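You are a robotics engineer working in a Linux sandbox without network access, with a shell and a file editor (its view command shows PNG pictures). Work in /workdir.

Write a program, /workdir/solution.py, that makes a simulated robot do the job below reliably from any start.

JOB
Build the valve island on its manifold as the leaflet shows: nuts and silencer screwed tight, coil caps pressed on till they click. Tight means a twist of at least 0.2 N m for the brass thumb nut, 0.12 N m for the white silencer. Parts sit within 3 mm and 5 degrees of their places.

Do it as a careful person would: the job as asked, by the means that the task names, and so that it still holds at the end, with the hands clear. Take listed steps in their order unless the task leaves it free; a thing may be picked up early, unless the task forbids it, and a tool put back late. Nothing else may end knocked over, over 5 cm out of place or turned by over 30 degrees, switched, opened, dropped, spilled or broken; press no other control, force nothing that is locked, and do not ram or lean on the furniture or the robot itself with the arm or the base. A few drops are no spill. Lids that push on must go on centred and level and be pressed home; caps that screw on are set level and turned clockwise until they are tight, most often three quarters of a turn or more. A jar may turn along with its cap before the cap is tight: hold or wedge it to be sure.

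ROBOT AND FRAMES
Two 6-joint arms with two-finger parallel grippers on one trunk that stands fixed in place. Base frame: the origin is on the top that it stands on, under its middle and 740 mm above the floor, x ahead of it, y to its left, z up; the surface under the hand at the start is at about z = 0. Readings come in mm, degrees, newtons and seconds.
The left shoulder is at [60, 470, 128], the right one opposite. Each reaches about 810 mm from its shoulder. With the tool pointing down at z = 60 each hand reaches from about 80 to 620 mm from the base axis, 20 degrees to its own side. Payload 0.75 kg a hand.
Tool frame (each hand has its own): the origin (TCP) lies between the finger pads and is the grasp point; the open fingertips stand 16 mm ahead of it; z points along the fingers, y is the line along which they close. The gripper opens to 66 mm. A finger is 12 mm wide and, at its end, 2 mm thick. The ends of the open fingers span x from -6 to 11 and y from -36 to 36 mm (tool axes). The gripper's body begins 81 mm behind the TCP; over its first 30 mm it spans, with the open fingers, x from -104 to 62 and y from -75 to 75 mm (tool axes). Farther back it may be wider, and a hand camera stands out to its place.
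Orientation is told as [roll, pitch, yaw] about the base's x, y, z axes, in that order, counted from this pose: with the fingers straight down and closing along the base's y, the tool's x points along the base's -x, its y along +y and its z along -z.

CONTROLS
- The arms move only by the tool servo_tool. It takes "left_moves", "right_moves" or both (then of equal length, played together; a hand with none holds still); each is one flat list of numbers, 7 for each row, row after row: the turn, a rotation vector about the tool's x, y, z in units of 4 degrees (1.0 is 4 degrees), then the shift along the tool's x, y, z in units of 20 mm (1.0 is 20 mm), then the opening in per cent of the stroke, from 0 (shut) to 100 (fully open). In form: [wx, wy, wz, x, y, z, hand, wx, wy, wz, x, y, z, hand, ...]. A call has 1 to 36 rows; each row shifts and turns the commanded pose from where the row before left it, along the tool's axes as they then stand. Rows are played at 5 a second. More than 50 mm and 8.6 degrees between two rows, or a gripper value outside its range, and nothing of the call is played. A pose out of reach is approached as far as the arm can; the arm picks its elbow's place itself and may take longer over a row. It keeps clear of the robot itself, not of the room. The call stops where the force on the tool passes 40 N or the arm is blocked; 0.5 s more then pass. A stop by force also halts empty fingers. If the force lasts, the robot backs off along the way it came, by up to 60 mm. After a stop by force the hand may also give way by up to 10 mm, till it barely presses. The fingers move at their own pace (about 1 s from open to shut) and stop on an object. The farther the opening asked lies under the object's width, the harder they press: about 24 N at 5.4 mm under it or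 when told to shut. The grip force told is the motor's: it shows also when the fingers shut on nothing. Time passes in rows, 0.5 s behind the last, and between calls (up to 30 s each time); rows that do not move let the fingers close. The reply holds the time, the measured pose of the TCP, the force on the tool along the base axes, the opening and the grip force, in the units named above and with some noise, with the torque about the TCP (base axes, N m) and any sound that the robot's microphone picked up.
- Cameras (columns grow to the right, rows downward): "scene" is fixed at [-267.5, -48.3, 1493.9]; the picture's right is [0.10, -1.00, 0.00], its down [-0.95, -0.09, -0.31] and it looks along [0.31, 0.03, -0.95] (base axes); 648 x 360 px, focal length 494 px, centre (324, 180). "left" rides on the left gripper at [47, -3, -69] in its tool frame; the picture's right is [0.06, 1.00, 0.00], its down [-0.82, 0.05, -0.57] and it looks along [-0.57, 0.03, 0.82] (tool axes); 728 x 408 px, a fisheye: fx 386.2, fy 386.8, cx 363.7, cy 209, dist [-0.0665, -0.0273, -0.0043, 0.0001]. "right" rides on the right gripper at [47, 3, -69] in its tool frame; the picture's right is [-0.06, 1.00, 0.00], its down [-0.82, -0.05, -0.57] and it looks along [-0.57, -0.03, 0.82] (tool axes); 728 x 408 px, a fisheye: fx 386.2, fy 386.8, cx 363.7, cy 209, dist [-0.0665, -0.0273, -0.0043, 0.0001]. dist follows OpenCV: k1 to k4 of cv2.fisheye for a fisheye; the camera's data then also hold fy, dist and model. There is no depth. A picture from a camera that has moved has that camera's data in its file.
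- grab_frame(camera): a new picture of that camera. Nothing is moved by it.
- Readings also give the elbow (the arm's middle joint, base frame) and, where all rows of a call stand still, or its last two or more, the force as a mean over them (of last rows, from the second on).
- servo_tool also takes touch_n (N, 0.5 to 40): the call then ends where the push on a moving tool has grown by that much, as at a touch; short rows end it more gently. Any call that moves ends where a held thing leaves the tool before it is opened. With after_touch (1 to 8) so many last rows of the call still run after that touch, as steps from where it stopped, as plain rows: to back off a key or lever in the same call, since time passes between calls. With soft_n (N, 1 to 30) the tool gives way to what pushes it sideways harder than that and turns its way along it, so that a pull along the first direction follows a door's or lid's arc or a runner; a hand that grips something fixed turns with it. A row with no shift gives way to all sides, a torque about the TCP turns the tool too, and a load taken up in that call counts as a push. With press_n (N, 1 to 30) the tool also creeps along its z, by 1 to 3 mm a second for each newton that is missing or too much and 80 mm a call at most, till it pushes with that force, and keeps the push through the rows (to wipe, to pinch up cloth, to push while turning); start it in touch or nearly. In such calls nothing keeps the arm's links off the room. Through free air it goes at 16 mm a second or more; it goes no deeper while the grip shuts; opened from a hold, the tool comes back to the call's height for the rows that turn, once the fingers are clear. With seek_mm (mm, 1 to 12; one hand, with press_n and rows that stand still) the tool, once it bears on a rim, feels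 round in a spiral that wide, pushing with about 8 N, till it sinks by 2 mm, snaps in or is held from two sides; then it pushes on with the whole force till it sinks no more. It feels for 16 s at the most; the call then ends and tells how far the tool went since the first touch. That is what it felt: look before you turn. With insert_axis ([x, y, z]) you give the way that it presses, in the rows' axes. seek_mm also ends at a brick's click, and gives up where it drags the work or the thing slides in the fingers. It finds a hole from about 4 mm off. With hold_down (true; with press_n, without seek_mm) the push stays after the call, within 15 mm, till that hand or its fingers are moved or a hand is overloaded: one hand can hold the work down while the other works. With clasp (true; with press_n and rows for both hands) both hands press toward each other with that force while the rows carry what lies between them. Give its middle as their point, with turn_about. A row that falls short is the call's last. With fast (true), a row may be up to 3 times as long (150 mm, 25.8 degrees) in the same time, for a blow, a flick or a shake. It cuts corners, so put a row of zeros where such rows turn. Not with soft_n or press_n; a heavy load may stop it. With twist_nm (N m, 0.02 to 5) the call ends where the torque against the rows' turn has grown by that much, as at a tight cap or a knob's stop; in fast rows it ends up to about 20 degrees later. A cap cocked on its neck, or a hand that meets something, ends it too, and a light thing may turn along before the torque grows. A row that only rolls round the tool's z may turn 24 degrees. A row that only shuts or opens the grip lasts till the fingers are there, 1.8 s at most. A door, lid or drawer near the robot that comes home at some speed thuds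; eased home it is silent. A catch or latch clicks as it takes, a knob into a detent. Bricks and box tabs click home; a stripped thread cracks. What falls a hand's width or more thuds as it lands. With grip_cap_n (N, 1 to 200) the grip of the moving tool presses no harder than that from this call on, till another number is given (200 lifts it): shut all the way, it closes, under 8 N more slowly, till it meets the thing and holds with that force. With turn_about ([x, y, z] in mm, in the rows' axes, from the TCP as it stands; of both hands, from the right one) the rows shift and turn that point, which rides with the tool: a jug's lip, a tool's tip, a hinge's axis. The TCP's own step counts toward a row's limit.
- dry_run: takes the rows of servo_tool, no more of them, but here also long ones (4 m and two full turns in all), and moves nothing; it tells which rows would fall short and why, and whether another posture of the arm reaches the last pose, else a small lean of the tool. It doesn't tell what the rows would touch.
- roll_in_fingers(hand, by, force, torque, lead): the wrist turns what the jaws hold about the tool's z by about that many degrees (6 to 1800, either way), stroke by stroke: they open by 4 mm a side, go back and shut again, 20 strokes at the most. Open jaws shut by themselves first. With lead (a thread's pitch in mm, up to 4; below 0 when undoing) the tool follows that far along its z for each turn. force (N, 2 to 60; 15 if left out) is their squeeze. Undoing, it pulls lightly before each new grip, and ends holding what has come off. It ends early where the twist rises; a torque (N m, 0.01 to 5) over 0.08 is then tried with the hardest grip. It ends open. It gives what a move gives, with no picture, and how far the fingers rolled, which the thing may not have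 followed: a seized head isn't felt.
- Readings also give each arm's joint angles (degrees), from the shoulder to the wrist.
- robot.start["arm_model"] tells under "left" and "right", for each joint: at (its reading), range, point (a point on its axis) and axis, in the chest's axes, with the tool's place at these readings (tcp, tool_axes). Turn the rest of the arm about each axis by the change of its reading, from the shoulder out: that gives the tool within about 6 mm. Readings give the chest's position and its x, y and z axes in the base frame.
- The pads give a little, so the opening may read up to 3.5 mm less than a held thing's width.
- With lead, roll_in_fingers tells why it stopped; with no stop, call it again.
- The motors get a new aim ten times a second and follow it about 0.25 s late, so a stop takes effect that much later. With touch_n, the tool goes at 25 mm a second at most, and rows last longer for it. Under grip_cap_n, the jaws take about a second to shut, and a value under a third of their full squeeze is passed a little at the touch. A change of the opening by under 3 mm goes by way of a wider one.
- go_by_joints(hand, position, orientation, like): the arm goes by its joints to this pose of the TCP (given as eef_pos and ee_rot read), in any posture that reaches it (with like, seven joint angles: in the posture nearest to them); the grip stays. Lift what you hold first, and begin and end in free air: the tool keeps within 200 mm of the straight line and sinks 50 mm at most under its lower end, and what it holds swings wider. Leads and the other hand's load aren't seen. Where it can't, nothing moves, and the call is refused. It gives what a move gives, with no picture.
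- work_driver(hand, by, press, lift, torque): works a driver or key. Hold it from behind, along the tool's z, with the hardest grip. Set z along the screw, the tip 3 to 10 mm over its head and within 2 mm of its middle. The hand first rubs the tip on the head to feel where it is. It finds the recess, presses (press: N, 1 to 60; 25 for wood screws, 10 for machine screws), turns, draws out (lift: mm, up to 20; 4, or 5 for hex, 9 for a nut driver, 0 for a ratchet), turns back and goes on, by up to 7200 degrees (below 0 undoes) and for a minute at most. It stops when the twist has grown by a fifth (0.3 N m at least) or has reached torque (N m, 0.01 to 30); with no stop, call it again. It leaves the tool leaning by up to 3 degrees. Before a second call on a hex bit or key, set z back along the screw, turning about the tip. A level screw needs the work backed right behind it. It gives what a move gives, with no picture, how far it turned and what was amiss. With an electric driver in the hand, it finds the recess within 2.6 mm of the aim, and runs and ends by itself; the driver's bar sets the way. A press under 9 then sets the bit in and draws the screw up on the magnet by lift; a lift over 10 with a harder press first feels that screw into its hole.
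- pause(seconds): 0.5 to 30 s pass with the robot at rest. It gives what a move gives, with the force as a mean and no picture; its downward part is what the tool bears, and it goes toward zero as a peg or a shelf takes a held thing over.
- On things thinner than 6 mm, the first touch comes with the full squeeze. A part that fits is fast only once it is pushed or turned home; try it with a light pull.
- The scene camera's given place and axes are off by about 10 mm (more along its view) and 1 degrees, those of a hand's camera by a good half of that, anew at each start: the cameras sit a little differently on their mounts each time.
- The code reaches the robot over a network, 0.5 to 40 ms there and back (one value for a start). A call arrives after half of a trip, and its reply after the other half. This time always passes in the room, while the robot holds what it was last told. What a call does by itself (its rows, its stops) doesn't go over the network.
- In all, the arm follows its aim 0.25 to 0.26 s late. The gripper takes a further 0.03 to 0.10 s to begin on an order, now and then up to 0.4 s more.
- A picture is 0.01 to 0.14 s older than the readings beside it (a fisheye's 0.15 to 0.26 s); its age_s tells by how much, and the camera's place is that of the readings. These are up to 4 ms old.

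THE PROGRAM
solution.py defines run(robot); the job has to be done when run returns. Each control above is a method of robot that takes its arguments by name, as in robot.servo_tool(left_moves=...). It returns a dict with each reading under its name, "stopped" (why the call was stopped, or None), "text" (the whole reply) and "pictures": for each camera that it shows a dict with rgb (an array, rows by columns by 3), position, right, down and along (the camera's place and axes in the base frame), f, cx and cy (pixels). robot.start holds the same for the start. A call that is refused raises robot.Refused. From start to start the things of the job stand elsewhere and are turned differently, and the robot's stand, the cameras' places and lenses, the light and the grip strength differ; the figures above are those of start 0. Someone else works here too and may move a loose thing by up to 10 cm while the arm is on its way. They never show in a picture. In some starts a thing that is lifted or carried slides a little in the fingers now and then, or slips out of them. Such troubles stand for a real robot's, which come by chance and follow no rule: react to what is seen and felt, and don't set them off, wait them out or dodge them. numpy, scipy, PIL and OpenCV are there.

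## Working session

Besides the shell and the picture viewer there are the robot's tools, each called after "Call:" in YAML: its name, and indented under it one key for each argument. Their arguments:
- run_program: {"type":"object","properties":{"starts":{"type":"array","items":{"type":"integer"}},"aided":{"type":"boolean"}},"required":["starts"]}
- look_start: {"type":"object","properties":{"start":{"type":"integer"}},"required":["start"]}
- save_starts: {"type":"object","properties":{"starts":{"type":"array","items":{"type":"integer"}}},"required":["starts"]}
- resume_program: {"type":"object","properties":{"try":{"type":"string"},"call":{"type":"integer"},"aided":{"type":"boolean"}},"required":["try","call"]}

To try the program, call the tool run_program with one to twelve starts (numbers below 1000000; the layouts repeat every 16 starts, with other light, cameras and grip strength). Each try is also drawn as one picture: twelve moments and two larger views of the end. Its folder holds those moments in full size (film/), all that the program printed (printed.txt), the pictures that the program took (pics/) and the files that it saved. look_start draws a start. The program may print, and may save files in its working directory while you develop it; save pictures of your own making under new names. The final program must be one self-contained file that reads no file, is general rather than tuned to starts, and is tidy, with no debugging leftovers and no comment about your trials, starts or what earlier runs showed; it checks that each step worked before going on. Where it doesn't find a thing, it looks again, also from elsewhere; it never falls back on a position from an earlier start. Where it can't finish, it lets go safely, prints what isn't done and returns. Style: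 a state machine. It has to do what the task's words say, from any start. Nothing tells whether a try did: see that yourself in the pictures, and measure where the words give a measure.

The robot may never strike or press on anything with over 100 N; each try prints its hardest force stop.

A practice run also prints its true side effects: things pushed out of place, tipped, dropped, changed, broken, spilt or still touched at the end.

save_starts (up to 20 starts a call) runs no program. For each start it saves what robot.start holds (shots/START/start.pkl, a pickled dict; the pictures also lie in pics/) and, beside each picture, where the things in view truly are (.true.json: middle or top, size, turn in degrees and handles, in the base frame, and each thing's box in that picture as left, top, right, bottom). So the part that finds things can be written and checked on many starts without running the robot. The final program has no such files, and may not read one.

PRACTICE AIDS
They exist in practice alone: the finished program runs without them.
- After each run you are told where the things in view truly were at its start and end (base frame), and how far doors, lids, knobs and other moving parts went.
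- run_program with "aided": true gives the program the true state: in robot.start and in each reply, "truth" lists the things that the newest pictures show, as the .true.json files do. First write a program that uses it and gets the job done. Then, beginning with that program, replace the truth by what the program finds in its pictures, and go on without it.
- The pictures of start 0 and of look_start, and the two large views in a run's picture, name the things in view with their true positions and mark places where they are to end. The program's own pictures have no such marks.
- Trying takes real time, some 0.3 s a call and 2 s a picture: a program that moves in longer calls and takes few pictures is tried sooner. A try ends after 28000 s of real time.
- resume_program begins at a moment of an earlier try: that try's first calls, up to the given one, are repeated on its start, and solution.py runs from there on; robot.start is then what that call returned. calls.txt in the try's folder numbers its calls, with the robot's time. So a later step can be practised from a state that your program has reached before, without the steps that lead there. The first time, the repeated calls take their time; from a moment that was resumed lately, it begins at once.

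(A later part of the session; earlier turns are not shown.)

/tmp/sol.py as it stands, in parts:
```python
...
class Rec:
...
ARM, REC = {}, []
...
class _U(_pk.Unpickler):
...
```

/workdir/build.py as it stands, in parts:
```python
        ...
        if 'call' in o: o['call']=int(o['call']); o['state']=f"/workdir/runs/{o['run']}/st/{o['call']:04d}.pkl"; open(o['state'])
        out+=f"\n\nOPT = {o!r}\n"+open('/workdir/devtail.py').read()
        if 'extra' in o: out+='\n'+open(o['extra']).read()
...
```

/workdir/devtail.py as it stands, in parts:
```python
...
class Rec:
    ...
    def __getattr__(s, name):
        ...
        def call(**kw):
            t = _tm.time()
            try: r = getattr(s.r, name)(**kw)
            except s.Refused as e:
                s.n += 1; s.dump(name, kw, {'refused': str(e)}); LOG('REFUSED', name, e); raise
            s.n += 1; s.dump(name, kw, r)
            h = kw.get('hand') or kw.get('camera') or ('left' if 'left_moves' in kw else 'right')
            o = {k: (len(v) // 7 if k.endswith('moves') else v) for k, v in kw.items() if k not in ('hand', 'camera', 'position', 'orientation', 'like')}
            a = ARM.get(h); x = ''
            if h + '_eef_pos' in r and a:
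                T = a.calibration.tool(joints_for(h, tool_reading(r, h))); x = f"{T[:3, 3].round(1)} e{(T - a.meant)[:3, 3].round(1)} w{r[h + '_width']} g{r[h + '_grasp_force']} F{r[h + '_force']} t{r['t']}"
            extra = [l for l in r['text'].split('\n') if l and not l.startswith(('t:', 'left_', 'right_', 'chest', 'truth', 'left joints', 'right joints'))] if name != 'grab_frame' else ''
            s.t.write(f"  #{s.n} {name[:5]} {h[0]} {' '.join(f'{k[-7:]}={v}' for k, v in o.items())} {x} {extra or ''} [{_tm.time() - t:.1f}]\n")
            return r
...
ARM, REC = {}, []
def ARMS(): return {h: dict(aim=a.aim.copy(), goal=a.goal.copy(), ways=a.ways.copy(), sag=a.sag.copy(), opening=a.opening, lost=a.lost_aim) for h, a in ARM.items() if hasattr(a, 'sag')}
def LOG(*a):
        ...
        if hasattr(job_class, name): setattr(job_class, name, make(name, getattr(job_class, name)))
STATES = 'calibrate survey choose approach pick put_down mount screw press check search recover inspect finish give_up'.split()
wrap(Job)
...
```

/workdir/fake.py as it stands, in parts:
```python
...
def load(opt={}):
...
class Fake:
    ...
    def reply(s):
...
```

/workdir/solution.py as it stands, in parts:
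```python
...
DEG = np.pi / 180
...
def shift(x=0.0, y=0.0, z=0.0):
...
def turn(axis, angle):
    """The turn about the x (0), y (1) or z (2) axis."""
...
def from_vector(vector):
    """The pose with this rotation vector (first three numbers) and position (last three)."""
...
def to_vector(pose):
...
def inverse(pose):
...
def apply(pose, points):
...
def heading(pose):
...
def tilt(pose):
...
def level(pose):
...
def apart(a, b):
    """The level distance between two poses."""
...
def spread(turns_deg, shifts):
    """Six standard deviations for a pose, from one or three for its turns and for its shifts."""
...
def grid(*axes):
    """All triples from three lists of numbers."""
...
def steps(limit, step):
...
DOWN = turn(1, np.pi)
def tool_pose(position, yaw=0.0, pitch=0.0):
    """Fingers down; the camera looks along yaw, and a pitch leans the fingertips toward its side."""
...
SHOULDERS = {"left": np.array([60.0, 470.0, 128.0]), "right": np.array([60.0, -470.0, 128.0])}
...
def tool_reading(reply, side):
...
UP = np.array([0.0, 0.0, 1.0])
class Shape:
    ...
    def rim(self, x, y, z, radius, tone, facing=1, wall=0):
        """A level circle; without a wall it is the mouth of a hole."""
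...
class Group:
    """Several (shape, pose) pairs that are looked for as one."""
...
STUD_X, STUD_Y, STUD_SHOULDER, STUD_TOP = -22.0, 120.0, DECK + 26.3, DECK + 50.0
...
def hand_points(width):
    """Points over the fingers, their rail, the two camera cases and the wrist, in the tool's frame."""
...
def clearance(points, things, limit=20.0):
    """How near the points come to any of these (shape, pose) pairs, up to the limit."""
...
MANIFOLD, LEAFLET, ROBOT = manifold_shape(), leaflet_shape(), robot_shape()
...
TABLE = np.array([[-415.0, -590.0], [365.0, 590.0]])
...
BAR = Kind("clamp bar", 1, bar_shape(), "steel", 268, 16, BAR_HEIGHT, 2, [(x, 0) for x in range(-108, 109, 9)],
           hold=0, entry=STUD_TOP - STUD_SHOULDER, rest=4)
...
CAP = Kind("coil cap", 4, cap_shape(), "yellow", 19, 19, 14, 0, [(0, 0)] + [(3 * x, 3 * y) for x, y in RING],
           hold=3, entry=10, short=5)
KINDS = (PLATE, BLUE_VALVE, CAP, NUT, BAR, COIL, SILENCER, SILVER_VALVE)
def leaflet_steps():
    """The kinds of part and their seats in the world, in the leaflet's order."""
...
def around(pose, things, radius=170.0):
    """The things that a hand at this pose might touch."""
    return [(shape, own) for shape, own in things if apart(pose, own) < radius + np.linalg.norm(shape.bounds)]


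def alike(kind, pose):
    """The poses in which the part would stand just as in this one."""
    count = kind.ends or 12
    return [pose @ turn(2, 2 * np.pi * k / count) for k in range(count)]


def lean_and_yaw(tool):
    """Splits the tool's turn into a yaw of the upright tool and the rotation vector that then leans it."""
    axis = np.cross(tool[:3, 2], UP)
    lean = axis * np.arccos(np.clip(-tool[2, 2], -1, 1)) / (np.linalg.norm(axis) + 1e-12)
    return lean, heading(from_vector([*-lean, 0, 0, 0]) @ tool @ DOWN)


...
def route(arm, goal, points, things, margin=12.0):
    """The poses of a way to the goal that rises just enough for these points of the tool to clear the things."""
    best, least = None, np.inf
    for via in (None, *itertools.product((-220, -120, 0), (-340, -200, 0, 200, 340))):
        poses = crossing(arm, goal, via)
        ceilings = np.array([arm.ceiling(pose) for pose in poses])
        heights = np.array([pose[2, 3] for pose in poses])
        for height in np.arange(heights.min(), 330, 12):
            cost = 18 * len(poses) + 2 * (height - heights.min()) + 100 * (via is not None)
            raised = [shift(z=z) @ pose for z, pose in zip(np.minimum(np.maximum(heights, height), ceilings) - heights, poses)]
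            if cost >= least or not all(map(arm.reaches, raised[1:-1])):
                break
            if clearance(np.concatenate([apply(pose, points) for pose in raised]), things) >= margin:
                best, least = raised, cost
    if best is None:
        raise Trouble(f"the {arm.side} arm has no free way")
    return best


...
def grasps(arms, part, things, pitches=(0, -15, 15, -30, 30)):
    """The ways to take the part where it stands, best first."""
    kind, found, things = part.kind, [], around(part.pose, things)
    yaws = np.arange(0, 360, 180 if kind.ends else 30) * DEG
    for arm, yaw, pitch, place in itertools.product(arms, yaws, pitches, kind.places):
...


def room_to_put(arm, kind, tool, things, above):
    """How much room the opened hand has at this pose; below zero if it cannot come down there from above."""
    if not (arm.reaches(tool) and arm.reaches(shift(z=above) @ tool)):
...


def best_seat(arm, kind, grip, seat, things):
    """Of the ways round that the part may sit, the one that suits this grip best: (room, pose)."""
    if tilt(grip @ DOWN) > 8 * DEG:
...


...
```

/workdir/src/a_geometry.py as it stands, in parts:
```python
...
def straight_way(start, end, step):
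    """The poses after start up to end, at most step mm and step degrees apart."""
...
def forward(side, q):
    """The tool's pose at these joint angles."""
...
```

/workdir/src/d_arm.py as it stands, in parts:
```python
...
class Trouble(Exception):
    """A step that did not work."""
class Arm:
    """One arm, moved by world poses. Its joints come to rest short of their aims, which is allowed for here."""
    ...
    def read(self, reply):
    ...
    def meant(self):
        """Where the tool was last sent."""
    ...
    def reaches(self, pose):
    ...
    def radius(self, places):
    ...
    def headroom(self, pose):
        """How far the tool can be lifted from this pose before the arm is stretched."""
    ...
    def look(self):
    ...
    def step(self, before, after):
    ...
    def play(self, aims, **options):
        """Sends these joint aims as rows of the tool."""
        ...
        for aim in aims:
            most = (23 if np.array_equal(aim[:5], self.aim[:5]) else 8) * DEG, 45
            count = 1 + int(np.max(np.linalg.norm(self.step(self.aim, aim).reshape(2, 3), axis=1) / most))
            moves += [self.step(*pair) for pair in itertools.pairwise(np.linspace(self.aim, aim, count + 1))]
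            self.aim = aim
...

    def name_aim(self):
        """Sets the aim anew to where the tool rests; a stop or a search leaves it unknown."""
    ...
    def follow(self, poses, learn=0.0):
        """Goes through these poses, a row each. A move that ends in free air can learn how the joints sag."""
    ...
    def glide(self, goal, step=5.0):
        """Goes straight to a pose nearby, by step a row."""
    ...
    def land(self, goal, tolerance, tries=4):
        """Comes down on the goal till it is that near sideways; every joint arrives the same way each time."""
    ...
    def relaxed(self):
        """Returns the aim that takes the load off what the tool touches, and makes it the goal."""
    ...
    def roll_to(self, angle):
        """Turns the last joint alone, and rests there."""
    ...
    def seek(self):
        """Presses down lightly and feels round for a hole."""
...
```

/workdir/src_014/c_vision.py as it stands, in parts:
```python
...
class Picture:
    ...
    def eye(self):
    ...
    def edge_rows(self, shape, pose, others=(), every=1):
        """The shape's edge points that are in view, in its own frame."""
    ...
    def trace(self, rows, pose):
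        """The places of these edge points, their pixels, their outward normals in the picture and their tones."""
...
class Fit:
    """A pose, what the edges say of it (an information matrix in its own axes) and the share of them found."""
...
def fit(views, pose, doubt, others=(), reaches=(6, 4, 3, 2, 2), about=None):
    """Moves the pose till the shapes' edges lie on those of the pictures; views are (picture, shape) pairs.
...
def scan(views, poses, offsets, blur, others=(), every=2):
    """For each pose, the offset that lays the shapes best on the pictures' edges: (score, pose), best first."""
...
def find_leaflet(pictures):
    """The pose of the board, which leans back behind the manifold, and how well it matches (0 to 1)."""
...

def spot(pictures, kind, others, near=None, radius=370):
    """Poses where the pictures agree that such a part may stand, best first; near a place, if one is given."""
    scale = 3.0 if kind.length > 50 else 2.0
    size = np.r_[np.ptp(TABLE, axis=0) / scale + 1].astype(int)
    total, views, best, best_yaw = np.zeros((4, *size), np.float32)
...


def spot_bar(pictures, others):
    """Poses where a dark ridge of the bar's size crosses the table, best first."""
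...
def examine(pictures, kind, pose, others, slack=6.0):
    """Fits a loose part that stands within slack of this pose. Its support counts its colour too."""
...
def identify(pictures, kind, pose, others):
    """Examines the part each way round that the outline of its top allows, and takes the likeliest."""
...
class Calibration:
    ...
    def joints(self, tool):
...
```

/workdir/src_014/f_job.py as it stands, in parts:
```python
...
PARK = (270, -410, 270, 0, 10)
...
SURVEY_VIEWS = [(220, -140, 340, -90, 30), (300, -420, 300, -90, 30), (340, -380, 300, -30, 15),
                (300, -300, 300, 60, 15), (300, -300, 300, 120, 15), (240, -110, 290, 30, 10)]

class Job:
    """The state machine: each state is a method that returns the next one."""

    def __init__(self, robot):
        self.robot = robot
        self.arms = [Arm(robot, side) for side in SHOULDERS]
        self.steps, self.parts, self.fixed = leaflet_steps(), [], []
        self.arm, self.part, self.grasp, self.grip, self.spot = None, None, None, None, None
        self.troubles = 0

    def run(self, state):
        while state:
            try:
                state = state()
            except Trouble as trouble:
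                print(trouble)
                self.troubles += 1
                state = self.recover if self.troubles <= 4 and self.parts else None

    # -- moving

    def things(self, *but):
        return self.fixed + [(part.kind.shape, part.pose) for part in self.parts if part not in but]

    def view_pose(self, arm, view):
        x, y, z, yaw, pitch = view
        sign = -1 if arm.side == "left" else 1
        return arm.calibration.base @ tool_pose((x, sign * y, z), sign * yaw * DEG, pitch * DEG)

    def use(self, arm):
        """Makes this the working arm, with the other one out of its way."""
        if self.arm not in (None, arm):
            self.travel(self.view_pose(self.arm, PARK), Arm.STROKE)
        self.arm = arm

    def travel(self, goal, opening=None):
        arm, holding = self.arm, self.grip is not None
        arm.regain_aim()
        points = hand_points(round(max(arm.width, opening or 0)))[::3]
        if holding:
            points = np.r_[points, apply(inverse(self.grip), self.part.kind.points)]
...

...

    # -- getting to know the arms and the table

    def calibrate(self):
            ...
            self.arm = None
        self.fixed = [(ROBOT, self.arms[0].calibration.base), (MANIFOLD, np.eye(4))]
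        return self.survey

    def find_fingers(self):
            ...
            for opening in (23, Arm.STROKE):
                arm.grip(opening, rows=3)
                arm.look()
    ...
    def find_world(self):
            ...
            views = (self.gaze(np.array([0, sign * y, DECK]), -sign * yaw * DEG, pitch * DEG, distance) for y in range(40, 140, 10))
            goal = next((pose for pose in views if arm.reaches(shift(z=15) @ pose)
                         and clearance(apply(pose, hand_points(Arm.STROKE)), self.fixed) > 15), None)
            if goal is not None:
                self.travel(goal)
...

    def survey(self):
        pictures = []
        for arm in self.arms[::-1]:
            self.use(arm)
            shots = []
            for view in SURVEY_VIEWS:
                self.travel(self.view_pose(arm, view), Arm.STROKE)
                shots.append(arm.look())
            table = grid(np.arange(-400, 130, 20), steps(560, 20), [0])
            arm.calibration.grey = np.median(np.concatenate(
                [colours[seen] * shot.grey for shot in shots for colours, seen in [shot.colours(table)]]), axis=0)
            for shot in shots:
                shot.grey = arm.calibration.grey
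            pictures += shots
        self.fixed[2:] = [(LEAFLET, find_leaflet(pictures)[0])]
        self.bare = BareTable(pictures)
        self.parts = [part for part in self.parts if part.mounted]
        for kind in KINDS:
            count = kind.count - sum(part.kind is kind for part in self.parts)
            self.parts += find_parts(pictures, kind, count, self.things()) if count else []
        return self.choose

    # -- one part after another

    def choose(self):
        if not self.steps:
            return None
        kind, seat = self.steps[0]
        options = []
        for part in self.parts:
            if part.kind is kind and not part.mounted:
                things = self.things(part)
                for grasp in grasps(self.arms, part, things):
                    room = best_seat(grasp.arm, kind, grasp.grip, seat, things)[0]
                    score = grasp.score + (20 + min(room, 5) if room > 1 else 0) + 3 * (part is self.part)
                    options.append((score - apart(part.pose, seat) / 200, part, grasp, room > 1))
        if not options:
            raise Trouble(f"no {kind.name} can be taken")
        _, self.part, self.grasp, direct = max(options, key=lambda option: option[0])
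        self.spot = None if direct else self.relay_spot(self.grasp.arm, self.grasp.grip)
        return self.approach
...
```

```bash
cd /workdir; cat > src/e_plan.py <<'E'
from d_arm import *


# ------------------------------------------------------------------------------------------------- planning

@dataclass(eq=False)
class Part:
    kind: Kind
    pose: np.ndarray
    mounted: bool = False
    fast: bool = False  # Whether it has clicked home or is tight.
    tried: list = field(default_factory=list)  # The tool's poses with which it was not taken.


def find_parts(pictures, kind, count, things, shunned=(), near=None):
    """Up to so many parts of this kind that the pictures show besides the known things and the shunned poses."""
    tried, found = list(shunned), []
    for _, seed in spot_bar(pictures, things)[:6] if kind is BAR else spot(pictures, kind, things, near):
        if len(found) >= count + 8 or sum(each.support > 0.65 for each in found) >= count:
            break
        if any(apart(seed, pose) < 12 for pose in tried) or clearance(apply(seed, [(0, 0, 3)]), things) < 6:
            continue
        tried.append(seed)
        shown = [len(picture.edge_rows(kind.shape, seed, things, 3)) / np.linalg.norm(picture.eye - seed[:3, 3])
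                 for picture in pictures]
        views = [pictures[i] for i in np.argsort(shown)[::-1][:3] if shown[i] > 0.4 * max(shown)]
        if views:
            found.append(identify(views, kind, seed, things))
    parts = []
    for each in sorted(found, key=lambda each: -each.support):
        if each.support > 0.3 and all(apart(each.pose, part.pose) > 0.8 * kind.width for part in parts):
            parts.append(Part(kind, each.pose))
    return parts[:count]


class BareTable:
    """The places of the table that some picture has shown bare."""

    def __init__(self):
        xs, ys = (np.arange(low, high, 3) for low, high in TABLE.T)
        self.points = grid(xs, ys, [0]).reshape(len(xs), len(ys), 3)
        self.bare = np.zeros((len(xs), len(ys)), bool)

    def add(self, picture):
        colours, seen = picture.colours(self.points)
        rough = cv2.morphologyEx(colours.mean(2), cv2.MORPH_GRADIENT, np.ones((3, 3)))
        near = np.linalg.norm(self.points - picture.eye, axis=2) < 520
        even = seen & near & (rough < 0.07) & (np.ptp(colours, axis=2) < 0.07) & (np.abs(colours.mean(2) - 0.95) < 0.3)
        self.bare |= cv2.erode(even.astype(np.uint8), np.ones((5, 5))) > 0

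    def at(self, points):
        cells = np.clip(np.round((points[:, :2] - TABLE[0]) / 3).astype(int), 0, np.array(self.bare.shape) - 1)
        return self.bare[tuple(cells.T)]


def around(pose, things, radius=170.0):
    """The things that a hand at this pose might touch."""
    return [(shape, own) for shape, own in things if apart(pose, own) < radius + np.linalg.norm(shape.bounds)]


def alike(kind, pose):
    """The poses in which the part would stand just as in this one."""
    count = kind.ends or 12
    return [pose @ turn(2, 2 * np.pi * k / count) for k in range(count)]


def lean_and_yaw(tool):
    """Splits the tool's turn into a yaw of the upright tool and the rotation vector that then leans it."""
    axis = np.cross(tool[:3, 2], UP)
    lean = axis * np.arccos(np.clip(-tool[2, 2], -1, 1)) / (np.linalg.norm(axis) + 1e-12)
    return lean, heading(from_vector([*-lean, 0, 0, 0]) @ tool @ DOWN)


def crossing(arm, goal, via, step):
    """The tool's poses on a level way to over the goal, straight but for a bend over via, with the wrist kept in range."""
    (lean, yaw), (last_lean, last_yaw) = lean_and_yaw(arm.meant), lean_and_yaw(goal)
    change = arm.calibration.joints(goal) - arm.goal
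    swing = last_yaw - yaw + 2 * np.pi * np.round((change[0] - change[5] - last_yaw + yaw) / (2 * np.pi))
    corners = np.array([arm.meant[:2, 3], *([] if via is None else [via]), goal[:2, 3]])
    along = np.r_[0, np.cumsum(np.linalg.norm(np.diff(corners, axis=0), axis=1) + 1e-6)]
    count = 2 + int(max(along[-1] / step, abs(swing) / (7 * DEG), np.linalg.norm(last_lean - lean) / (4 * DEG)))
    return [from_vector([*lean + share * (last_lean - lean), *(np.interp(share * along[-1], along, c) for c in corners.T),
                         min(arm.meant[2, 3], goal[2, 3])]) @ turn(2, yaw + share * swing) @ DOWN
            for share in np.linspace(0, 1, count)]


def clear_lift(arm, pose, points, things, floor, margin):
    """How far the pose must be lifted for these points of the tool to clear the things, and the room then left."""
    points, things, most = apply(pose, points), around(pose, things), min(arm.headroom(pose), 330 - pose[2, 3])
    lift = max(0, floor - points[:, 2].min())
    while True:
        lift = min(lift, most)
        room = min(clearance(points + lift * UP, things, margin), points[:, 2].min() + lift - 5)
        if room >= margin or lift == most:
            return lift, room
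        lift += max(6, margin - room)


def route(arm, goal, points, things, floor, step, margin=15.0):
    """The poses of a way to the goal that keeps these points of the tool over the floor and clear of the things."""
    best, least = None, np.inf
    for via in (None, *itertools.product((-220, -120, 0), (-340, -200, 0, 200, 340))):
        poses, lifts = crossing(arm, goal, via, step), []
        cost = step * len(poses) + 60 * (via is not None)
        for pose in poses:
            if cost < least:
                lift, room = clear_lift(arm, pose, points, things, floor, margin)
                cost += step * lift / 100 + 8 * (margin - room) if room > 2 else np.inf
                lifts.append(lift)
        if cost < least:
            for end, pose in ((0, arm.meant), (-1, goal)):
                lifts[end] = max(lifts[end], pose[2, 3] - poses[end][2, 3])
            slopes = 16 * np.abs(np.subtract.outer(range(len(poses)), range(len(poses))))
            poses = [shift(z=min(lift, arm.headroom(pose))) @ pose for lift, pose in zip((lifts - slopes).max(1), poses)]
            if all(map(arm.reaches, poses[1:-1])):
                best, least = poses, cost
    if best is None:
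        raise Trouble(f"the {arm.side} arm has no free way")
    return best


@dataclass(eq=False)
class Grasp:
    """An arm and its tool's pose in the part's frame; fitting says whether the part can be fitted when held so."""
    arm: Arm
    grip: np.ndarray
    fitting: bool
    score: float


def standing(pose):
    """The pose without a tilt that is too small to matter."""
    return level(pose) if tilt(pose) < 6 * DEG else pose


def finger_room(kind, tool, things):
    """The room round the open hand at this pose, and the opening that leaves the most."""
    return max((min(gap / 2, clearance(apply(tool, hand_points(kind.width + gap)), things)), kind.width + gap)
               for gap in (16, 10, 6))


def grasps(arms, part, things, pitches=(0, -15, 15, -30, 30)):
    """The ways to take the part where it stands, best first."""
    kind, found, things = part.kind, [], around(part.pose, things)
    yaws = np.arange(0, 360, 180 if kind.ends else 30) * DEG
    for arm, yaw, pitch, place in itertools.product(arms, yaws, sorted({*pitches, *kind.leans}), kind.places):
        along = shift(x=place) @ turn(2, yaw) if kind.ends else turn(2, yaw) @ shift(x=place)
        grip = shift(z=kind.hold + 4 * abs(np.sin(pitch * DEG))) @ along @ turn(1, pitch * DEG) @ DOWN @ shift(-4, 0, -16)
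        tool = standing(part.pose) @ grip
        if arm.reaches(tool) and arm.reaches(shift(z=70) @ tool):
            room = finger_room(kind, tool, things)[0]
            if room > 1:
                cramped = max(0, np.abs(arm.calibration.joints(tool)[5]) / DEG - 135) / 10
                failed = sum(max(0, tool[:3, 0] @ other[:3, 0]) ** 4 for other in part.tried)
                score = min(room, 6) - abs(pitch) / 4 - abs(place) / 8 - cramped - 3 * failed
                found.append(Grasp(arm, grip, pitch in kind.leans, score))
    return sorted(found, key=lambda grasp: -grasp.score)


def room_to_put(arm, kind, tool, things, above):
    """How much room the opened hand has at this pose; below zero if it cannot come down there from above."""
    if not (arm.reaches(tool) and arm.reaches(shift(z=above) @ tool)):
        return -1.0
    return clearance(apply(shift(z=4) @ tool, hand_points(kind.width + 8)), things, 8)


def turning_pose(arm, kind, seat):
    """The upright pose on a round part's axis with the last joint at zero."""
    pose = tool_pose(seat[:3, 3] + (kind.hold + 16) * UP)
    return pose @ turn(2, -arm.calibration.joints(pose)[5])


def best_seat(arm, kind, grip, seat, things):
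    """Of the ways round that the part may sit, the one that suits this grip best: (room, pose)."""
    if kind.twist and not arm.reaches(shift(z=40) @ turning_pose(arm, kind, seat)):
        return -1.0, seat
    things = around(seat, things)
    options = [(room_to_put(arm, kind, pose @ grip, things, kind.entry + 17), pose) for pose in alike(kind, seat)]
    return max(options, key=lambda option: option[0] + np.cos(heading(option[1] @ grip @ DOWN)))


def fits_directly(grasp, kind, seat, things):
    return grasp.fitting and best_seat(grasp.arm, kind, grasp.grip, seat, things)[0] > 1
E
python3 - <<'E'
p='/workdir/src/f_job.py'; s=open(p).read()
a=s.index('class Job:'); b=s.index('    # -- getting to know'); c=s.index('    def survey(self)')
head='''class Job:
    """The state machine: each state is a method that returns the next one."""

    PATIENCE = 60  # How many states one step of the leaflet may take.

    def __init__(self, robot):
        self.robot = robot
        self.arms = [Arm(robot, side) for side in SHOULDERS]
        self.steps, self.parts, self.fixed, self.bare = leaflet_steps(), [], [], BareTable()
        self.shunned = {kind: [] for kind in KINDS}
        self.arm, self.part, self.grasp, self.grip, self.spot, self.seat = None, None, None, None, None, None
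        self.effort, self.surveys, self.calibrated = 0, 0, False

    def run(self, state):
        while state and self.effort < self.PATIENCE:
            self.effort += 1
            try:
                state = state()
            except (Trouble, self.robot.Refused) as trouble:
                print(f"Trouble: {trouble}")
                state = self.recover
        self.finish()

    # -- moving and looking

    def things(self, *but):
        return self.fixed + [(part.kind.shape, part.pose) for part in self.parts if part not in but]

    def holds(self):
        return self.grip is not None and self.arm.opening == 0 and abs(self.arm.width - self.part.kind.width) < 4

    def view_pose(self, arm, view):
        x, y, z, yaw, pitch = view
        sign = -1 if arm.side == "left" else 1
        return arm.calibration.base @ tool_pose((x, sign * y, z), sign * yaw * DEG, pitch * DEG)

    def use(self, arm):
        """Makes this the working arm, with the other one out of its way."""
        if self.arm not in (None, arm):
            self.travel(self.view_pose(self.arm, PARK))
        self.arm = arm

    def travel(self, goal):
        """Goes to the goal: low and slowly with a part, else over all parts and with the fingers opened on the way."""
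        arm = self.arm
        if not arm.aim_known:
            arm.name_aim()
        if self.grip is None:
            poses = route(arm, goal, hand_points(Arm.STROKE)[::2], self.things(), floor=80, step=30)
            arm.follow(straight_way(arm.meant, poses[0], 15))
            arm.opening, rise = Arm.STROKE, []
        else:
            points = np.r_[hand_points(self.part.kind.width)[::2], apply(inverse(self.grip), self.part.kind.points)]
            poses = route(arm, goal, points, self.things(self.part), floor=24, step=18)
            rise = straight_way(arm.meant, poses[0], 12)
        arm.follow(rise + poses[1:] + straight_way(poses[-1], goal, 15), learn=0.5)

    def free_for_hand(self, pose):
        return self.arm.reaches(pose) and clearance(apply(pose, hand_points(Arm.STROKE)), self.things()) > 14

    def gaze(self, point, yaw, pitch, distance):
        """The tool's pose that has this point between the open fingers in the picture."""
        pose = tool_pose((0, 0, 0), yaw, pitch)
        return shift(*point - apply(pose @ self.arm.calibration.mount, (0, 0.2 * distance, distance))) @ pose

    def look_at(self, point, distance, yaws):
        """A list with a picture of the point, taken along the first of these yaws that the arm can manage."""
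        for yaw, pitch, farther in itertools.product(yaws, (0, -15, 15, -30), (0, 50, -30)):
            pose = self.gaze(point, yaw, pitch * DEG, distance + farther)
            if self.free_for_hand(pose) and self.arm.headroom(pose) > 10:
                self.travel(pose)
                return [self.arm.look()]
        return []

'''
mid=s[b:c].replace('''        self.fixed = [(ROBOT, self.arms[0].calibration.base), (MANIFOLD, np.eye(4))]
        return self.survey''','''        self.fixed = [(ROBOT, self.arms[0].calibration.base), (MANIFOLD, np.eye(4)), self.fixed[2]]
        self.calibrated = True
        return self.survey''').replace('''            goal = next((pose for pose in views if arm.reaches(shift(z=15) @ pose)
                         and clearance(apply(pose, hand_points(Arm.STROKE)), self.fixed) > 15), None)
''','''            goal = next((pose for pose in views if arm.reaches(shift(z=15) @ pose) and self.free_for_hand(pose)), None)
''').replace("arm.grip(opening, rows=3)","arm.grip(opening)")
tail='''    def survey(self):
        """Looks over the whole table, each time from other places, for the parts that are not known."""
        pictures, aside = [], np.array([25, -20, -15, 20, 0]) * (0, 1, -1)[self.surveys % 3]
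        self.surveys += 1
        for arm in self.arms[::-1]:
            self.use(arm)
            shots = []
            for view in SURVEY_VIEWS:
                if arm.reaches(self.view_pose(arm, view + aside)):
                    self.travel(self.view_pose(arm, view + aside))
                    shots.append(arm.look())
            table = grid(np.arange(-400, 130, 20), steps(560, 20), [0])
            arm.calibration.grey = np.median(np.concatenate(
                [colours[seen] * shot.grey for shot in shots for colours, seen in [shot.colours(table)]]), axis=0)
            for shot in shots:
                shot.grey = arm.calibration.grey
                self.bare.add(shot)
            pictures += shots
        self.fixed[2] = LEAFLET, find_leaflet(pictures)[0]
        for kind in KINDS:
            count = kind.count - sum(part.kind is kind for part in self.parts)
            self.parts += find_parts(pictures, kind, count, self.things(), self.shunned[kind]) if count else []
        return self.survey if self.surveys == 1 and len(self.parts) < len(self.steps) else self.choose

    # -- one part after another

    def choose(self):
        """Picks the part for the next step and a way to take it; it goes by way of the table if it must."""
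        if not self.steps:
            return None
        kind, seat = self.steps[0]
        candidates, options = [part for part in self.parts if part.kind is kind and not part.mounted], []
        if not candidates:
            self.effort += 10
            return self.survey
        for part in candidates:
            things = self.things(part)
            for grasp in grasps(self.arms, part, things):
                direct = fits_directly(grasp, kind, seat, things)
                options.append((grasp.score + 20 * direct + 3 * (part is self.part) - apart(part.pose, seat) / 200,
                                part, grasp, direct))
        for _, part, grasp, direct in sorted(options, key=lambda option: -option[0])[:8] or self.blockers(candidates):
            spot = None if direct else self.relay_spot(part, grasp.arm, grasp.grip)
            if direct or spot is not None:
                self.part, self.grasp, self.spot, self.seat = part, grasp, spot, None
                return self.approach
        self.part = candidates[self.effort % len(candidates)]
        raise Trouble(f"no {kind.name} can be taken")

    def blockers(self, candidates):
        """Options to move another loose part that keeps the fingers from one of these."""
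        for part, other in itertools.product(candidates, self.parts):
            if not other.mounted and other.kind is not part.kind and apart(part.pose, other.pose) < 200:
                if grasps(self.arms, part, self.things(part, other)):
                    yield from ((0, other, grasp, False) for grasp in grasps(self.arms, other, self.things(other))[:4])

    def relay_spot(self, part, arm, grip):
        """A free place on the table where this arm can put the part, and from where it can go to its seat."""
        kind, things = part.kind, self.things(part)
        seat = next(seat for each, seat in self.steps if each is kind)
        taker = min(self.arms, key=lambda each: each.radius(seat[:3, 3]))
        places = grid(np.arange(-330, 120, 8), steps(500, 8), [0])
        far = np.maximum(arm.radius(places), taker.radius(places))
        ways = np.linalg.norm(places - seat[:3, 3], axis=1) + np.linalg.norm(places - part.pose[:3, 3], axis=1)
        places = places[np.argsort(np.maximum(far, 500) + 0.1 * ways)[:(far < 600).sum()]]
        outline, tries = grid(steps(kind.length / 2 + 3, 3), steps(kind.width / 2 + 9, 3), [0]), 0
        for place, yaw in itertools.product(places[self.bare.at(places)], np.arange(0, 360, 30) * DEG):
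            pose = shift(*place) @ turn(2, yaw)
            if (self.bare.at(apply(pose, outline)).all() and room_to_put(arm, kind, pose @ grip, things, 60) > 5
                    and clearance(apply(pose, kind.points), things) > 15):
                if any(grasp.score > 3 and fits_directly(grasp, kind, seat, things)
                       for grasp in grasps([taker], Part(kind, pose), things, pitches=())):
                    return pose
                tries += 1
                if tries > 60:
                    return None
        return None

    def approach(self):
        """Looks at the part and its neighbours from just above."""
        part, grasp, kind = self.part, self.grasp, self.part.kind
        self.use(grasp.arm)
        tool, pictures = standing(part.pose) @ grasp.grip, []
        part.tried.append(tool)
        if kind is BAR:
            hole = min(apply(part.pose, [(-STUD_Y, 0, 8), (STUD_Y, 0, 8)]), key=self.arm.radius)
            pictures = self.look_at(hole, 160, heading(tool @ DOWN) + np.array([0, 40, -40, 90, -90]) * DEG)
        views = (shift(z=lift) @ tool @ shift(x=back) for lift in range(45, 160, 10) for back in (20, 10, 0))
        goal = next(filter(self.free_for_hand, views), None)
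        if goal is None:
            raise Trouble(f"there is no view of the {kind.name}")
        self.travel(goal)
        pictures.append(self.arm.look())
        found = identify(pictures, kind, part.pose, self.things(part))
        if found.support < 0.5:
            return self.search
        part.pose = found.pose
        for other in self.parts:
            if other is not part and not other.mounted and other.kind is not BAR and apart(other.pose, part.pose) < 70:
                found = examine(pictures, other.kind, other.pose, self.things(other))
                other.pose = found.pose if found.support > 0.65 and found.points > 60 else other.pose
        self.bare.add(pictures[-1])
        new = standing(part.pose) @ grasp.grip
        if (apart(new, tool) < 15 and new[:3, 0] @ tool[:3, 0] > np.cos(15 * DEG) and self.arm.reaches(new)
                and finger_room(kind, new, self.things(part))[0] > 0.8):
            return self.pick
        part.tried.pop()
        return self.choose

    def pick(self):
        arm, part, kind = self.arm, self.part, self.part.kind
        tool = standing(part.pose) @ self.grasp.grip
        over = standing(part.pose) @ shift(z=kind.top - kind.hold + 5) @ self.grasp.grip
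        arm.opening = finger_room(kind, tool, self.things(part))[1]
        arm.glide(shift(z=arm.meant[2, 3] - over[2, 3]) @ over, 12)
        arm.land(over, 1.2, tries=3)
        arm.glide(tool, 4)
        if arm.pose[2, 3] - tool[2, 3] > 7:
            raise Trouble(f"the fingers cannot get down beside the {kind.name}")
        arm.grip(0, rows=4, aim=arm.relaxed(), grip_cap_n=200)
        # The fingers centre and straighten the part; only its place along and up them is left as it was.
        off = to_vector(inverse(arm.pose) @ part.pose @ self.grasp.grip) * (0, 1, 0, 1, 0, 1)
        self.grip = self.grasp.grip @ inverse(from_vector(off))
        if not self.holds():
            raise Trouble(f"the fingers missed the {kind.name}")
        part.tried.clear()
        arm.lift(25)
        return self.mount if self.spot is None else self.put_down

    def see_held(self, picture):
        """Finds how the part sits in the fingers, where it may have slid or tipped."""
        if not self.holds():
            raise Trouble(f"the {self.part.kind.name} has left the fingers")
        kind, tool = self.part.kind, picture.pose @ inverse(self.arm.calibration.mount)
        views, pose, pads = [(picture, kind.shape)], tool @ inverse(self.grip), tool @ shift(4, 0, 12)
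        tipped = [pads @ turn(1, angle * DEG) @ inverse(pads) @ pose for angle in steps(10, 2 if kind is BAR else 5)]
        starts = scan(views, tipped, grid(steps(7, 0.7), [0], steps(7, 0.7)) @ tool[:3, :3].T, 2.5, every=3)
        fits = [fit(views, start, spread(0.6, 1.5), reaches=(6, 4, 3, 2, 2)) for start in (pose, starts[0][1], starts[1][1])]
        found = max(fits, key=lambda each: each.support + 0.06 * (each is fits[0]))
        self.grip = inverse(found.pose) @ tool
        return found

    def see_island(self, picture, others):
        island = Group([(MANIFOLD, np.eye(4))] + [(part.kind.shape, part.pose) for part in self.parts if part.mounted])
        return fit([(picture, island)], np.eye(4), spread(0.1, (0.6, 0.6, 0.3)), others, reaches=(5, 4, 3, 2, 2))

    def let_go(self):
        arm = self.arm
        self.part.pose, self.grip = standing(arm.pose @ inverse(self.grip)), None
        arm.play([arm.relaxed()])
        arm.grip(self.part.kind.width + 8)

    def back_off(self):
        self.arm.lift(self.part.kind.top - self.part.kind.hold + 12)

    def put_down(self):
        arm = self.arm
        self.travel(shift(z=25) @ self.spot @ self.grip)
        self.see_held(arm.look())
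        arm.glide(shift(z=-1.5) @ self.spot @ self.grip, 4)
        self.let_go()
        self.part.pose[2, 3] = 0
        self.back_off()
        return self.choose

    def aim_at_seat(self):
        """Looks at the held part and the island; returns the tool's pose that puts the part on its seat."""
        picture = self.arm.look()
        held = self.see_held(picture)
        return self.see_island(picture, [(self.part.kind.shape, held.pose)]).pose @ self.seat @ self.grip

    def mount(self):
        """Lowers the held part onto its seat in stages, and feels for the way in where it meets a rim."""
        arm, part, kind = self.arm, self.part, self.part.kind
        self.seat = best_seat(arm, kind, self.grip, self.steps[0][1], self.things(part))[1]
        self.travel(shift(z=kind.entry + 15) @ self.seat @ self.grip)
        arm.sounds = ""
        for _ in range(3):
            goal = self.aim_at_seat()
            arm.land(shift(z=kind.entry + 2.5) @ goal, 0.7)
            for height in [*np.arange(kind.entry - 4.5, 0, -8), -2]:
                arm.glide(shift(z=height) @ goal, 3.6)
                if arm.pose[2, 3] - goal[2, 3] - height > 3.5:
                    break
            if arm.pose[2, 3] - goal[2, 3] > kind.short + 2.5:
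                goal = self.aim_at_seat()
                if arm.pose[2, 3] - goal[2, 3] > kind.short + 2.5 and apart(arm.pose, goal) < 3:
                    arm.seek()
            if arm.pose[2, 3] - goal[2, 3] <= kind.short + 2.5:
                break
            arm.lift(goal[2, 3] + kind.entry + 12 - arm.meant[2, 3])
        else:
            raise Trouble(f"the {kind.name} does not go on")
        if kind is CAP and "snap" not in arm.sounds:
            arm.glide(shift(z=goal[2, 3] - 7 - arm.meant[2, 3]) @ arm.meant, 2)
        part.fast = kind is CAP and "snap" in arm.sounds
        self.let_go()
        if kind.twist:
            return self.screw
        self.back_off()
        return self.check

    def screw(self):
        """Turns the part down stroke by stroke, till the wrist feels well over the twist that makes it tight."""
        arm, part, kind = self.arm, self.part, self.part.kind
        upright = turning_pose(arm, kind, shift(z=1) @ self.seat)
        arm.opening = kind.width + 9
        arm.glide(upright @ turn(2, arm.goal[5]), 3)
        for _ in range(14):
            arm.roll_to(-145 * DEG)
            arm.grip(0, grip_cap_n=kind.squeeze)
            if abs(arm.width - kind.width) > 4:
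                raise Trouble(f"the fingers missed the {kind.name}")
            arm.roll_to(105 * DEG)
            twists = [arm.twist]
            while max(twists[-3:]) > 0.1 and max(twists) < 1.25 * kind.twist + 0.06 and arm.goal[5] < 155 * DEG:
                arm.roll_to(arm.goal[5] + 3 * DEG)
                twists.append(arm.twist)
            arm.grip(kind.width + 9)
            if max(twists) > kind.twist + 0.06:
                part.fast = True
                break
        self.effort += 10
        self.back_off()
        return self.check

    def press(self):
        """Pushes on a cap's top with the shut fingers."""
        arm = self.arm
        top = shift(z=CAP.top) @ self.seat @ self.grasp.grip @ shift(4, 0, 16)
        top = tool_pose(self.seat[:3, 3] + CAP.top * UP, heading(top @ DOWN)) @ shift(-4, 0, -16)
        arm.glide(shift(z=14) @ top)
        arm.grip(0, grip_cap_n=200)
        arm.land(shift(z=8) @ top, 1.0)
        arm.glide(shift(z=-7) @ top, 2)
        self.part.fast = arm.reply[arm.side + "_force"][2] > 15
        arm.lift(22)
        arm.grip(CAP.width + 8)
        return self.check

    def check(self):
        """Looks whether the part sits on its seat."""
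        part, kind, seat = self.part, self.part.kind, self.seat
        picture, others = self.arm.look(), self.things(part)
        island, views = self.see_island(picture, [(kind.shape, seat)]).pose, [(picture, kind.shape)]
        start = scan(views, [island @ seat], grid(steps(3, 0.75), steps(3, 0.75), steps(8, 0.75)), 2, others)[0][1]
        fits = [fit(views, pose, spread(1, 1), others) for pose in (island @ seat, start)]
        found = max(fits, key=lambda each: each.support + 0.05 * (each is fits[0]))
        pose = inverse(island) @ found.pose
        off = to_vector(inverse(seat) @ pose)
        if found.support > 0.4 and np.hypot(*off[3:5]) < 2.4 and np.linalg.norm(off[:3]) < 4 * DEG:
            if kind.twist and not part.fast:
                return self.screw
            if kind is CAP and (not part.fast or off[5] > 2.4):
                return self.press
            if abs(off[5]) < 2.4:
                part.pose, part.mounted = shift(*pose[:2, 3], seat[2, 3]) @ turn(2, heading(pose)), True
                self.steps.pop(0)
                self.part, self.seat, self.effort = None, None, 0
                return self.choose
        print(f"The {kind.name} does not sit on its seat.")
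        self.seat = None
        return self.search

    # -- when something has gone wrong

    def search(self):
        """Looks from three sides round the place where the part was last."""
        part, place = self.part, self.part.pose[:3, 3]
        self.use(min(self.arms, key=lambda arm: arm.radius(place)))
        line = np.arctan2(*(place - self.arm.shoulder)[1::-1])
        pictures = [picture for swing in (-75 * DEG, 75 * DEG, 0)
                    for picture in self.look_at(place, 250, line + swing * np.array([1, 0.6, 0.3]))]
        self.parts.remove(part)
        found = identify(pictures, part.kind, part.pose, self.things())
        again = [Part(part.kind, found.pose)] if found.support > 0.55 else find_parts(
            pictures, part.kind, 1, self.things(), near=place)
        if not again:
            self.shunned[part.kind].append(part.pose)
            self.part, self.effort = None, self.effort + 5
            return self.survey
        part.pose = again[0].pose
        self.parts.append(part)
        return self.choose

    def recover(self):
        """Frees the hand after a trouble, and takes up the work from what can be seen."""
        arm, part = self.arm, self.part
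        if self.holds():
            arm.lift(part.kind.entry + 15 if self.seat is not None else 10)
            self.spot, self.seat = self.relay_spot(part, arm, self.grip), None
            if self.spot is None:
                raise Trouble(f"there is no place to put the {part.kind.name} down")
            return self.put_down
        if self.grip is not None:
            last, self.grip = arm.pose @ inverse(self.grip), None
            part.pose = level(last) if self.seat is not None and apart(last, self.seat) < 5 else shift(z=-last[2, 3]) @ level(last)
        arm.grip(max(arm.width + 8, arm.opening))
        arm.lift(40)
        if not self.calibrated:
            self.effort += 15
            return self.calibrate
        if part is None:
            return self.survey
        return self.check if self.seat is not None and apart(part.pose, self.seat) < 5 else self.search

    def finish(self):
        """Lets go of what is still held, parks the arms and tells what is left."""
        try:
            if self.holds():
                self.arm.lower_till_touch()
                self.let_go()
                self.back_off()
            self.travel(self.view_pose(self.arm, PARK))
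        except (Trouble, self.robot.Refused) as trouble:
            print(f"Trouble: {trouble}")
        print("Not done: " + ", ".join(kind.name for kind, _ in self.steps) if self.steps else "The valve island is built.")


def run(robot):
    job = Job(robot)
    job.run(job.calibrate)
'''
open(p,'w').write(s[:a]+head+mid+tail)
p='/workdir/src/c_vision.py'; s=open(p).read()
s=s.replace('''def spot(pictures, kind, others, near=None, radius=370):''','''def spot(pictures, kind, others, near=None):''').replace('''    scale = 3.0 if kind.length > 50 else 2.0
''','''    scale, radius = 3.0 if kind.length > 50 else 2.0, 370 if near is None else 200
''')
open(p,'w').write(s)
p='/workdir/devtail.py'; s=open(p).read()
s=s.replace(", lost=a.lost_aim)",")").replace("if hasattr(a, 'sag')}","if hasattr(a, 'aim_known')}").replace("""x = f"{T[:3, 3].round(1)} e{(T - a.meant)[:3, 3].round(1)} w{r[h + '_width']} g{r[h + '_grasp_force']} F{r[h + '_force']} t{r['t']}\"""","""x = f"{T[:3, 3].round(1)} e{(T - a.meant)[:3, 3].round(1)} w{r[h + '_width']} g{r[h + '_grasp_force']} F{r[h + '_force']} T{-tool_reading(r, h)[:3, 2] @ r[h + '_ft_torque']:.2f} t{r['t']}\"""").replace("'orientation', 'like')}","'orientation', 'like', 'insert_axis')}").replace("'truth', 'left joints'","'truth', 'left joints'").replace("recover inspect finish give_up'","recover finish'")
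open(p,'w').write(s)
E
python3 build.py; python3 -m pyflakes solution.py 2>/dev/null | head
```

```text
1736 lines
```

```bash
cd /workdir; python3 - <<'E'
p='/workdir/src/f_job.py'; s=open(p).read()
def rep(a,b):
    global s
    assert s.count(a)==1,a
    s=s.replace(a,b)
rep('''        top = shift(z=CAP.top) @ self.seat @ self.grasp.grip @ shift(4, 0, 16)
        top = tool_pose(self.seat[:3, 3] + CAP.top * UP, heading(top @ DOWN)) @ shift(-4, 0, -16)
''','''        top = shift(*self.seat[:3, 3] + CAP.top * UP - arm.meant[:3, 3]) @ arm.meant @ shift(-4, 0, -16)
''')
rep('''            self.spot, self.seat = self.relay_spot(part, arm, self.grip), None
            if self.spot is None:
                raise Trouble(f"there is no place to put the {part.kind.name} down")
            return self.put_down
''','''            spot = self.relay_spot(part, arm, self.grip)
            self.spot, self.seat = part.pose if spot is None else spot, None
            return self.put_down
''')
rep('''        self.part.pose[2, 3] = 0
''','''        self.part.pose[2, 3] = self.spot[2, 3]
''')
rep('''                self.arm.lower_till_touch()
                self.let_go()
                self.back_off()
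''','''                self.recover()()
''')
open(p,'w').write(s)
E
cat > t7.py <<'E'
# offline logic test from a saved state with ideal vision
from fake import *
import time,glob
def prep(m,run,call=None,out='/tmp/f'):
    os.makedirs(out,exist_ok=True); os.chdir(out); d=glob.glob(f'/workdir/runs/{run}*')[0]
    if call is None: call=int(next(l for l in open(d+'/trace.txt') if l.startswith('== choose')).split()[2][1:])
    st=pickle.load(open(f"/workdir/shots/{int(d.split('start')[1])%16}/start.pkl",'rb')); f=Fake(m,st); r=m.Rec(f); m.REC[:]=[r]
    old,name=m._U(open(f'{d}/st/{call:04d}.pkl','rb')).load()
    job=m.Job(r)
    for a,o in zip(job.arms,old.arms):
        for k in ('calibration','aim','goal','ways','sag','q'): setattr(a,k,getattr(o,k))
        a.aim_known=True; f.cmd[a.side]=m.forward(a.side,a.aim)
        if o is old.arm: job.arm=a
    job.fixed=old.fixed; job.parts=[m.Part(p.kind,p.pose) for p in old.parts]; job.bare.bare=old.bare.bare; job.calibrated=True; job.surveys=1
    f.held=lambda: job.part.kind.width if job.part and job.arm.opening==0 else 0
    class P:
        def __init__(s,a): s.pose=a.pose@a.calibration.mount
    m.Arm.look=lambda a:P(a)
    m.Arm.twist=property(lambda a:.4)
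    m.Arm.sounds=property(lambda a:'snap',lambda a,v:None)
    m.BareTable.add=lambda *a:None
    m.fit=lambda views,pose,*a,**k:m.Fit(pose,np.eye(6),.9,100)
    m.scan=lambda views,poses,*a,**k:[(1,p) for p in poses]*2
    m.examine=m.identify=lambda p,kind,pose,*a,**k:m.Fit(pose,np.eye(6),.9,100)
    def stop(job): raise SystemExit
    m.Job.survey=stop
    return job,name
if __name__=='__main__':
  for run in sys.argv[1:]:
    m=load(); job,name=prep(m,run); t=time.time()
    try: job.run(getattr(job,name))
    except SystemExit: pass
    L=open('trace.txt').read().split('\n'); out=''
    for l in L:
        if l.startswith(('== mo','== pu','== se')): out+={'mo':'M','pu':'r','se':'S'}[l[3:5]]
        if l.startswith('!!'): out+=l[:70]
    print(run,out,'left',len(job.steps),'sim',round(m.REC[0].r.t),'calls',m.REC[0].n,'cpu',round(time.time()-t))
E
python3 t7.py 014_start1 014_start2 014_start5 014_start6
```

```text
Traceback (most recent call last):
  File "/workdir/t7.py", line 31, in <module>
    try: job.run(getattr(job,name))
         ~~~~~~~^^^^^^^^^^^^^^^^^^^
  File "/tmp/sol.py", line 1177, in run
    state = state()
  File "/tmp/sol.py", line 1709, in state
    try: return f(job)
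                ~^^^^^
  File "/tmp/sol.py", line 1373, in approach
    part, grasp, kind = self.part, self.grasp, self.part.kind
                                               ^^^^^^^^^^^^^^
AttributeError: 'NoneType' object has no attribute 'kind'
```

```bash
cd /workdir; sed -i 's/try: job.run(getattr(job,name))/try: job.run(job.choose)/' t7.py; python3 t7.py 014_start1 014_start2 014_start5 014_start6
```

```text
Traceback (most recent call last):
  File "/workdir/t7.py", line 31, in <module>
    try: job.run(job.choose)
         ~~~~~~~^^^^^^^^^^^^
  File "/tmp/sol.py", line 1177, in run
    state = state()
  File "/tmp/sol.py", line 1709, in state
    try: return f(job)
                ~^^^^^
  File "/tmp/sol.py", line 1502, in screw
    arm.roll_to(-145 * DEG)
    ~~~~~~~~~~~^^^^^^^^^^^^
  File "/tmp/sol.py", line 959, in roll_to
    self.play([np.r_[self.aim[:5], angle]] * 3)
    ~~~~~~~~~^^^^^^^^^^^^^^^^^^^^^^^^^^^^^^^^^^
  File "/tmp/sol.py", line 898, in play
    stopped = self.servo(moves[first:first + 36], **options)["stopped"]
              ~~~~~~~~~~^^^^^^^^^^^^^^^^^^^^^^^^^^^^^^^^^^^^
  File "/tmp/sol.py", line 887, in servo
    return self.read(self.robot.servo_tool(**{self.side + "_moves": np.ravel(rows).tolist()}, **options))
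                     ~~~~~~~~~~~~~~~~~~~~~^^^^^^^^^^^^^^^^^^^^^^^^^^^^^^^^^^^^^^^^^^^^^^^^^^^^^^^^^^^^^^
  File "/tmp/sol.py", line 1630, in call
    try: r = getattr(s.r, name)(**kw)
             ~~~~~~~~~~~~~~~~~~^^^^^^
  File "/workdir/fake.py", line 25, in servo_tool
    assert np.linalg.norm(r[:3])*4<=8.6 and np.linalg.norm(r[3:6])*20<=50,r
           ^^^^^^^^^^^^^^^^^^^^^^^^^^^^^^^^^^^^^^^^^^^^^^^^^^^^^^^^^^^^^^
AssertionError: [-0.   -0.   -5.75  0.    0.    0.   51.52]
```

```bash
cd /workdir; python3 - <<'E'
p='/workdir/src/d_arm.py'; s=open(p).read()
a='''            most = (23 if np.array_equal(aim[:5], self.aim[:5]) else 8) * DEG, 45
            count = 1 + int(np.max(np.linalg.norm(self.step(self.aim, aim).reshape(2, 3), axis=1) / most))
'''
b='''            sizes = np.linalg.norm(self.step(self.aim, aim).reshape(2, 3), axis=1) / (8 * DEG, 45)
            rolls_only = np.array_equal(aim[:5], self.aim[:5])
            count = 1 + int(abs(aim[5] - self.aim[5]) / (23 * DEG) if rolls_only else sizes.max())
'''
assert a in s; open(p,'w').write(s.replace(a,b))
p='/workdir/fake.py'; s=open(p).read()
s=s.replace("assert np.linalg.norm(r[:3])*4<=8.6 and","assert np.linalg.norm(r[:3])*4<=(8.6 if r[[0,1,3,4,5]].any() else 24) and"); open(p,'w').write(s)
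E
python3 t7.py 014_start1 014_start2 014_start5 014_start6
```

```text
Trouble: no coil can be taken
Trouble: no coil can be taken
Trouble: no coil can be taken
Trouble: no coil can be taken
Trouble: no coil can be taken
Trouble: no coil can be taken
Trouble: no coil can be taken
Trouble: no coil can be taken
Trouble: no coil can be taken
Trouble: no coil can be taken
Trouble: no coil can be taken
Trouble: no coil can be taken
Trouble: no coil can be taken
Trouble: no coil can be taken
Trouble: no coil can be taken
Trouble: no coil can be taken
Trouble: no coil can be taken
Trouble: no coil can be taken
Trouble: no coil can be taken
Trouble: no coil can be taken
Not done: coil, coil cap, coil cap, coil cap, coil cap
014_start1 MMrMrMMMrMrMMrMMMMMM!!  choose Trouble('no coil can be taken')S!!  choose Trouble('no coil can be taken')S!!  choose Trouble('no coil can be taken')S!!  choose Trouble('no coil can be taken')S!!  choose Trouble('no coil can be taken')S!!  choose Trouble('no coil can be taken')S!!  choose Trouble('no coil can be taken')S!!  choose Trouble('no coil can be taken')S!!  choose Trouble('no coil can be taken')S!!  choose Trouble('no coil can be taken')S!!  choose Trouble('no coil can be taken')S!!  choose Trouble('no coil can be taken')S!!  choose Trouble('no coil can be taken')S!!  choose Trouble('no coil can be taken')S!!  choose Trouble('no coil can be taken')S!!  choose Trouble('no coil can be taken')S!!  choose Trouble('no coil can be taken')S!!  choose Trouble('no coil can be taken')S!!  choose Trouble('no coil can be taken')S!!  choose Trouble('no coil can be taken')S left 5 sim 981 calls 493 cpu 56
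The valve island is built.
014_start2 MMMrMMMrMrMMrMMMMMMMrMMMM left 0 sim 744 calls 405 cpu 51
The valve island is built.
014_start5 MMMMMMMMMrMMMMrMMMMrMMrM left 0 sim 729 calls 389 cpu 43
Trouble: there is no view of the coil
The valve island is built.
014_start6 MMMMMMMMMMMMrMrMM!!  approach Trouble('there is no view of the coil')SrMMMMM left 0 sim 702 calls 377 cpu 38
```

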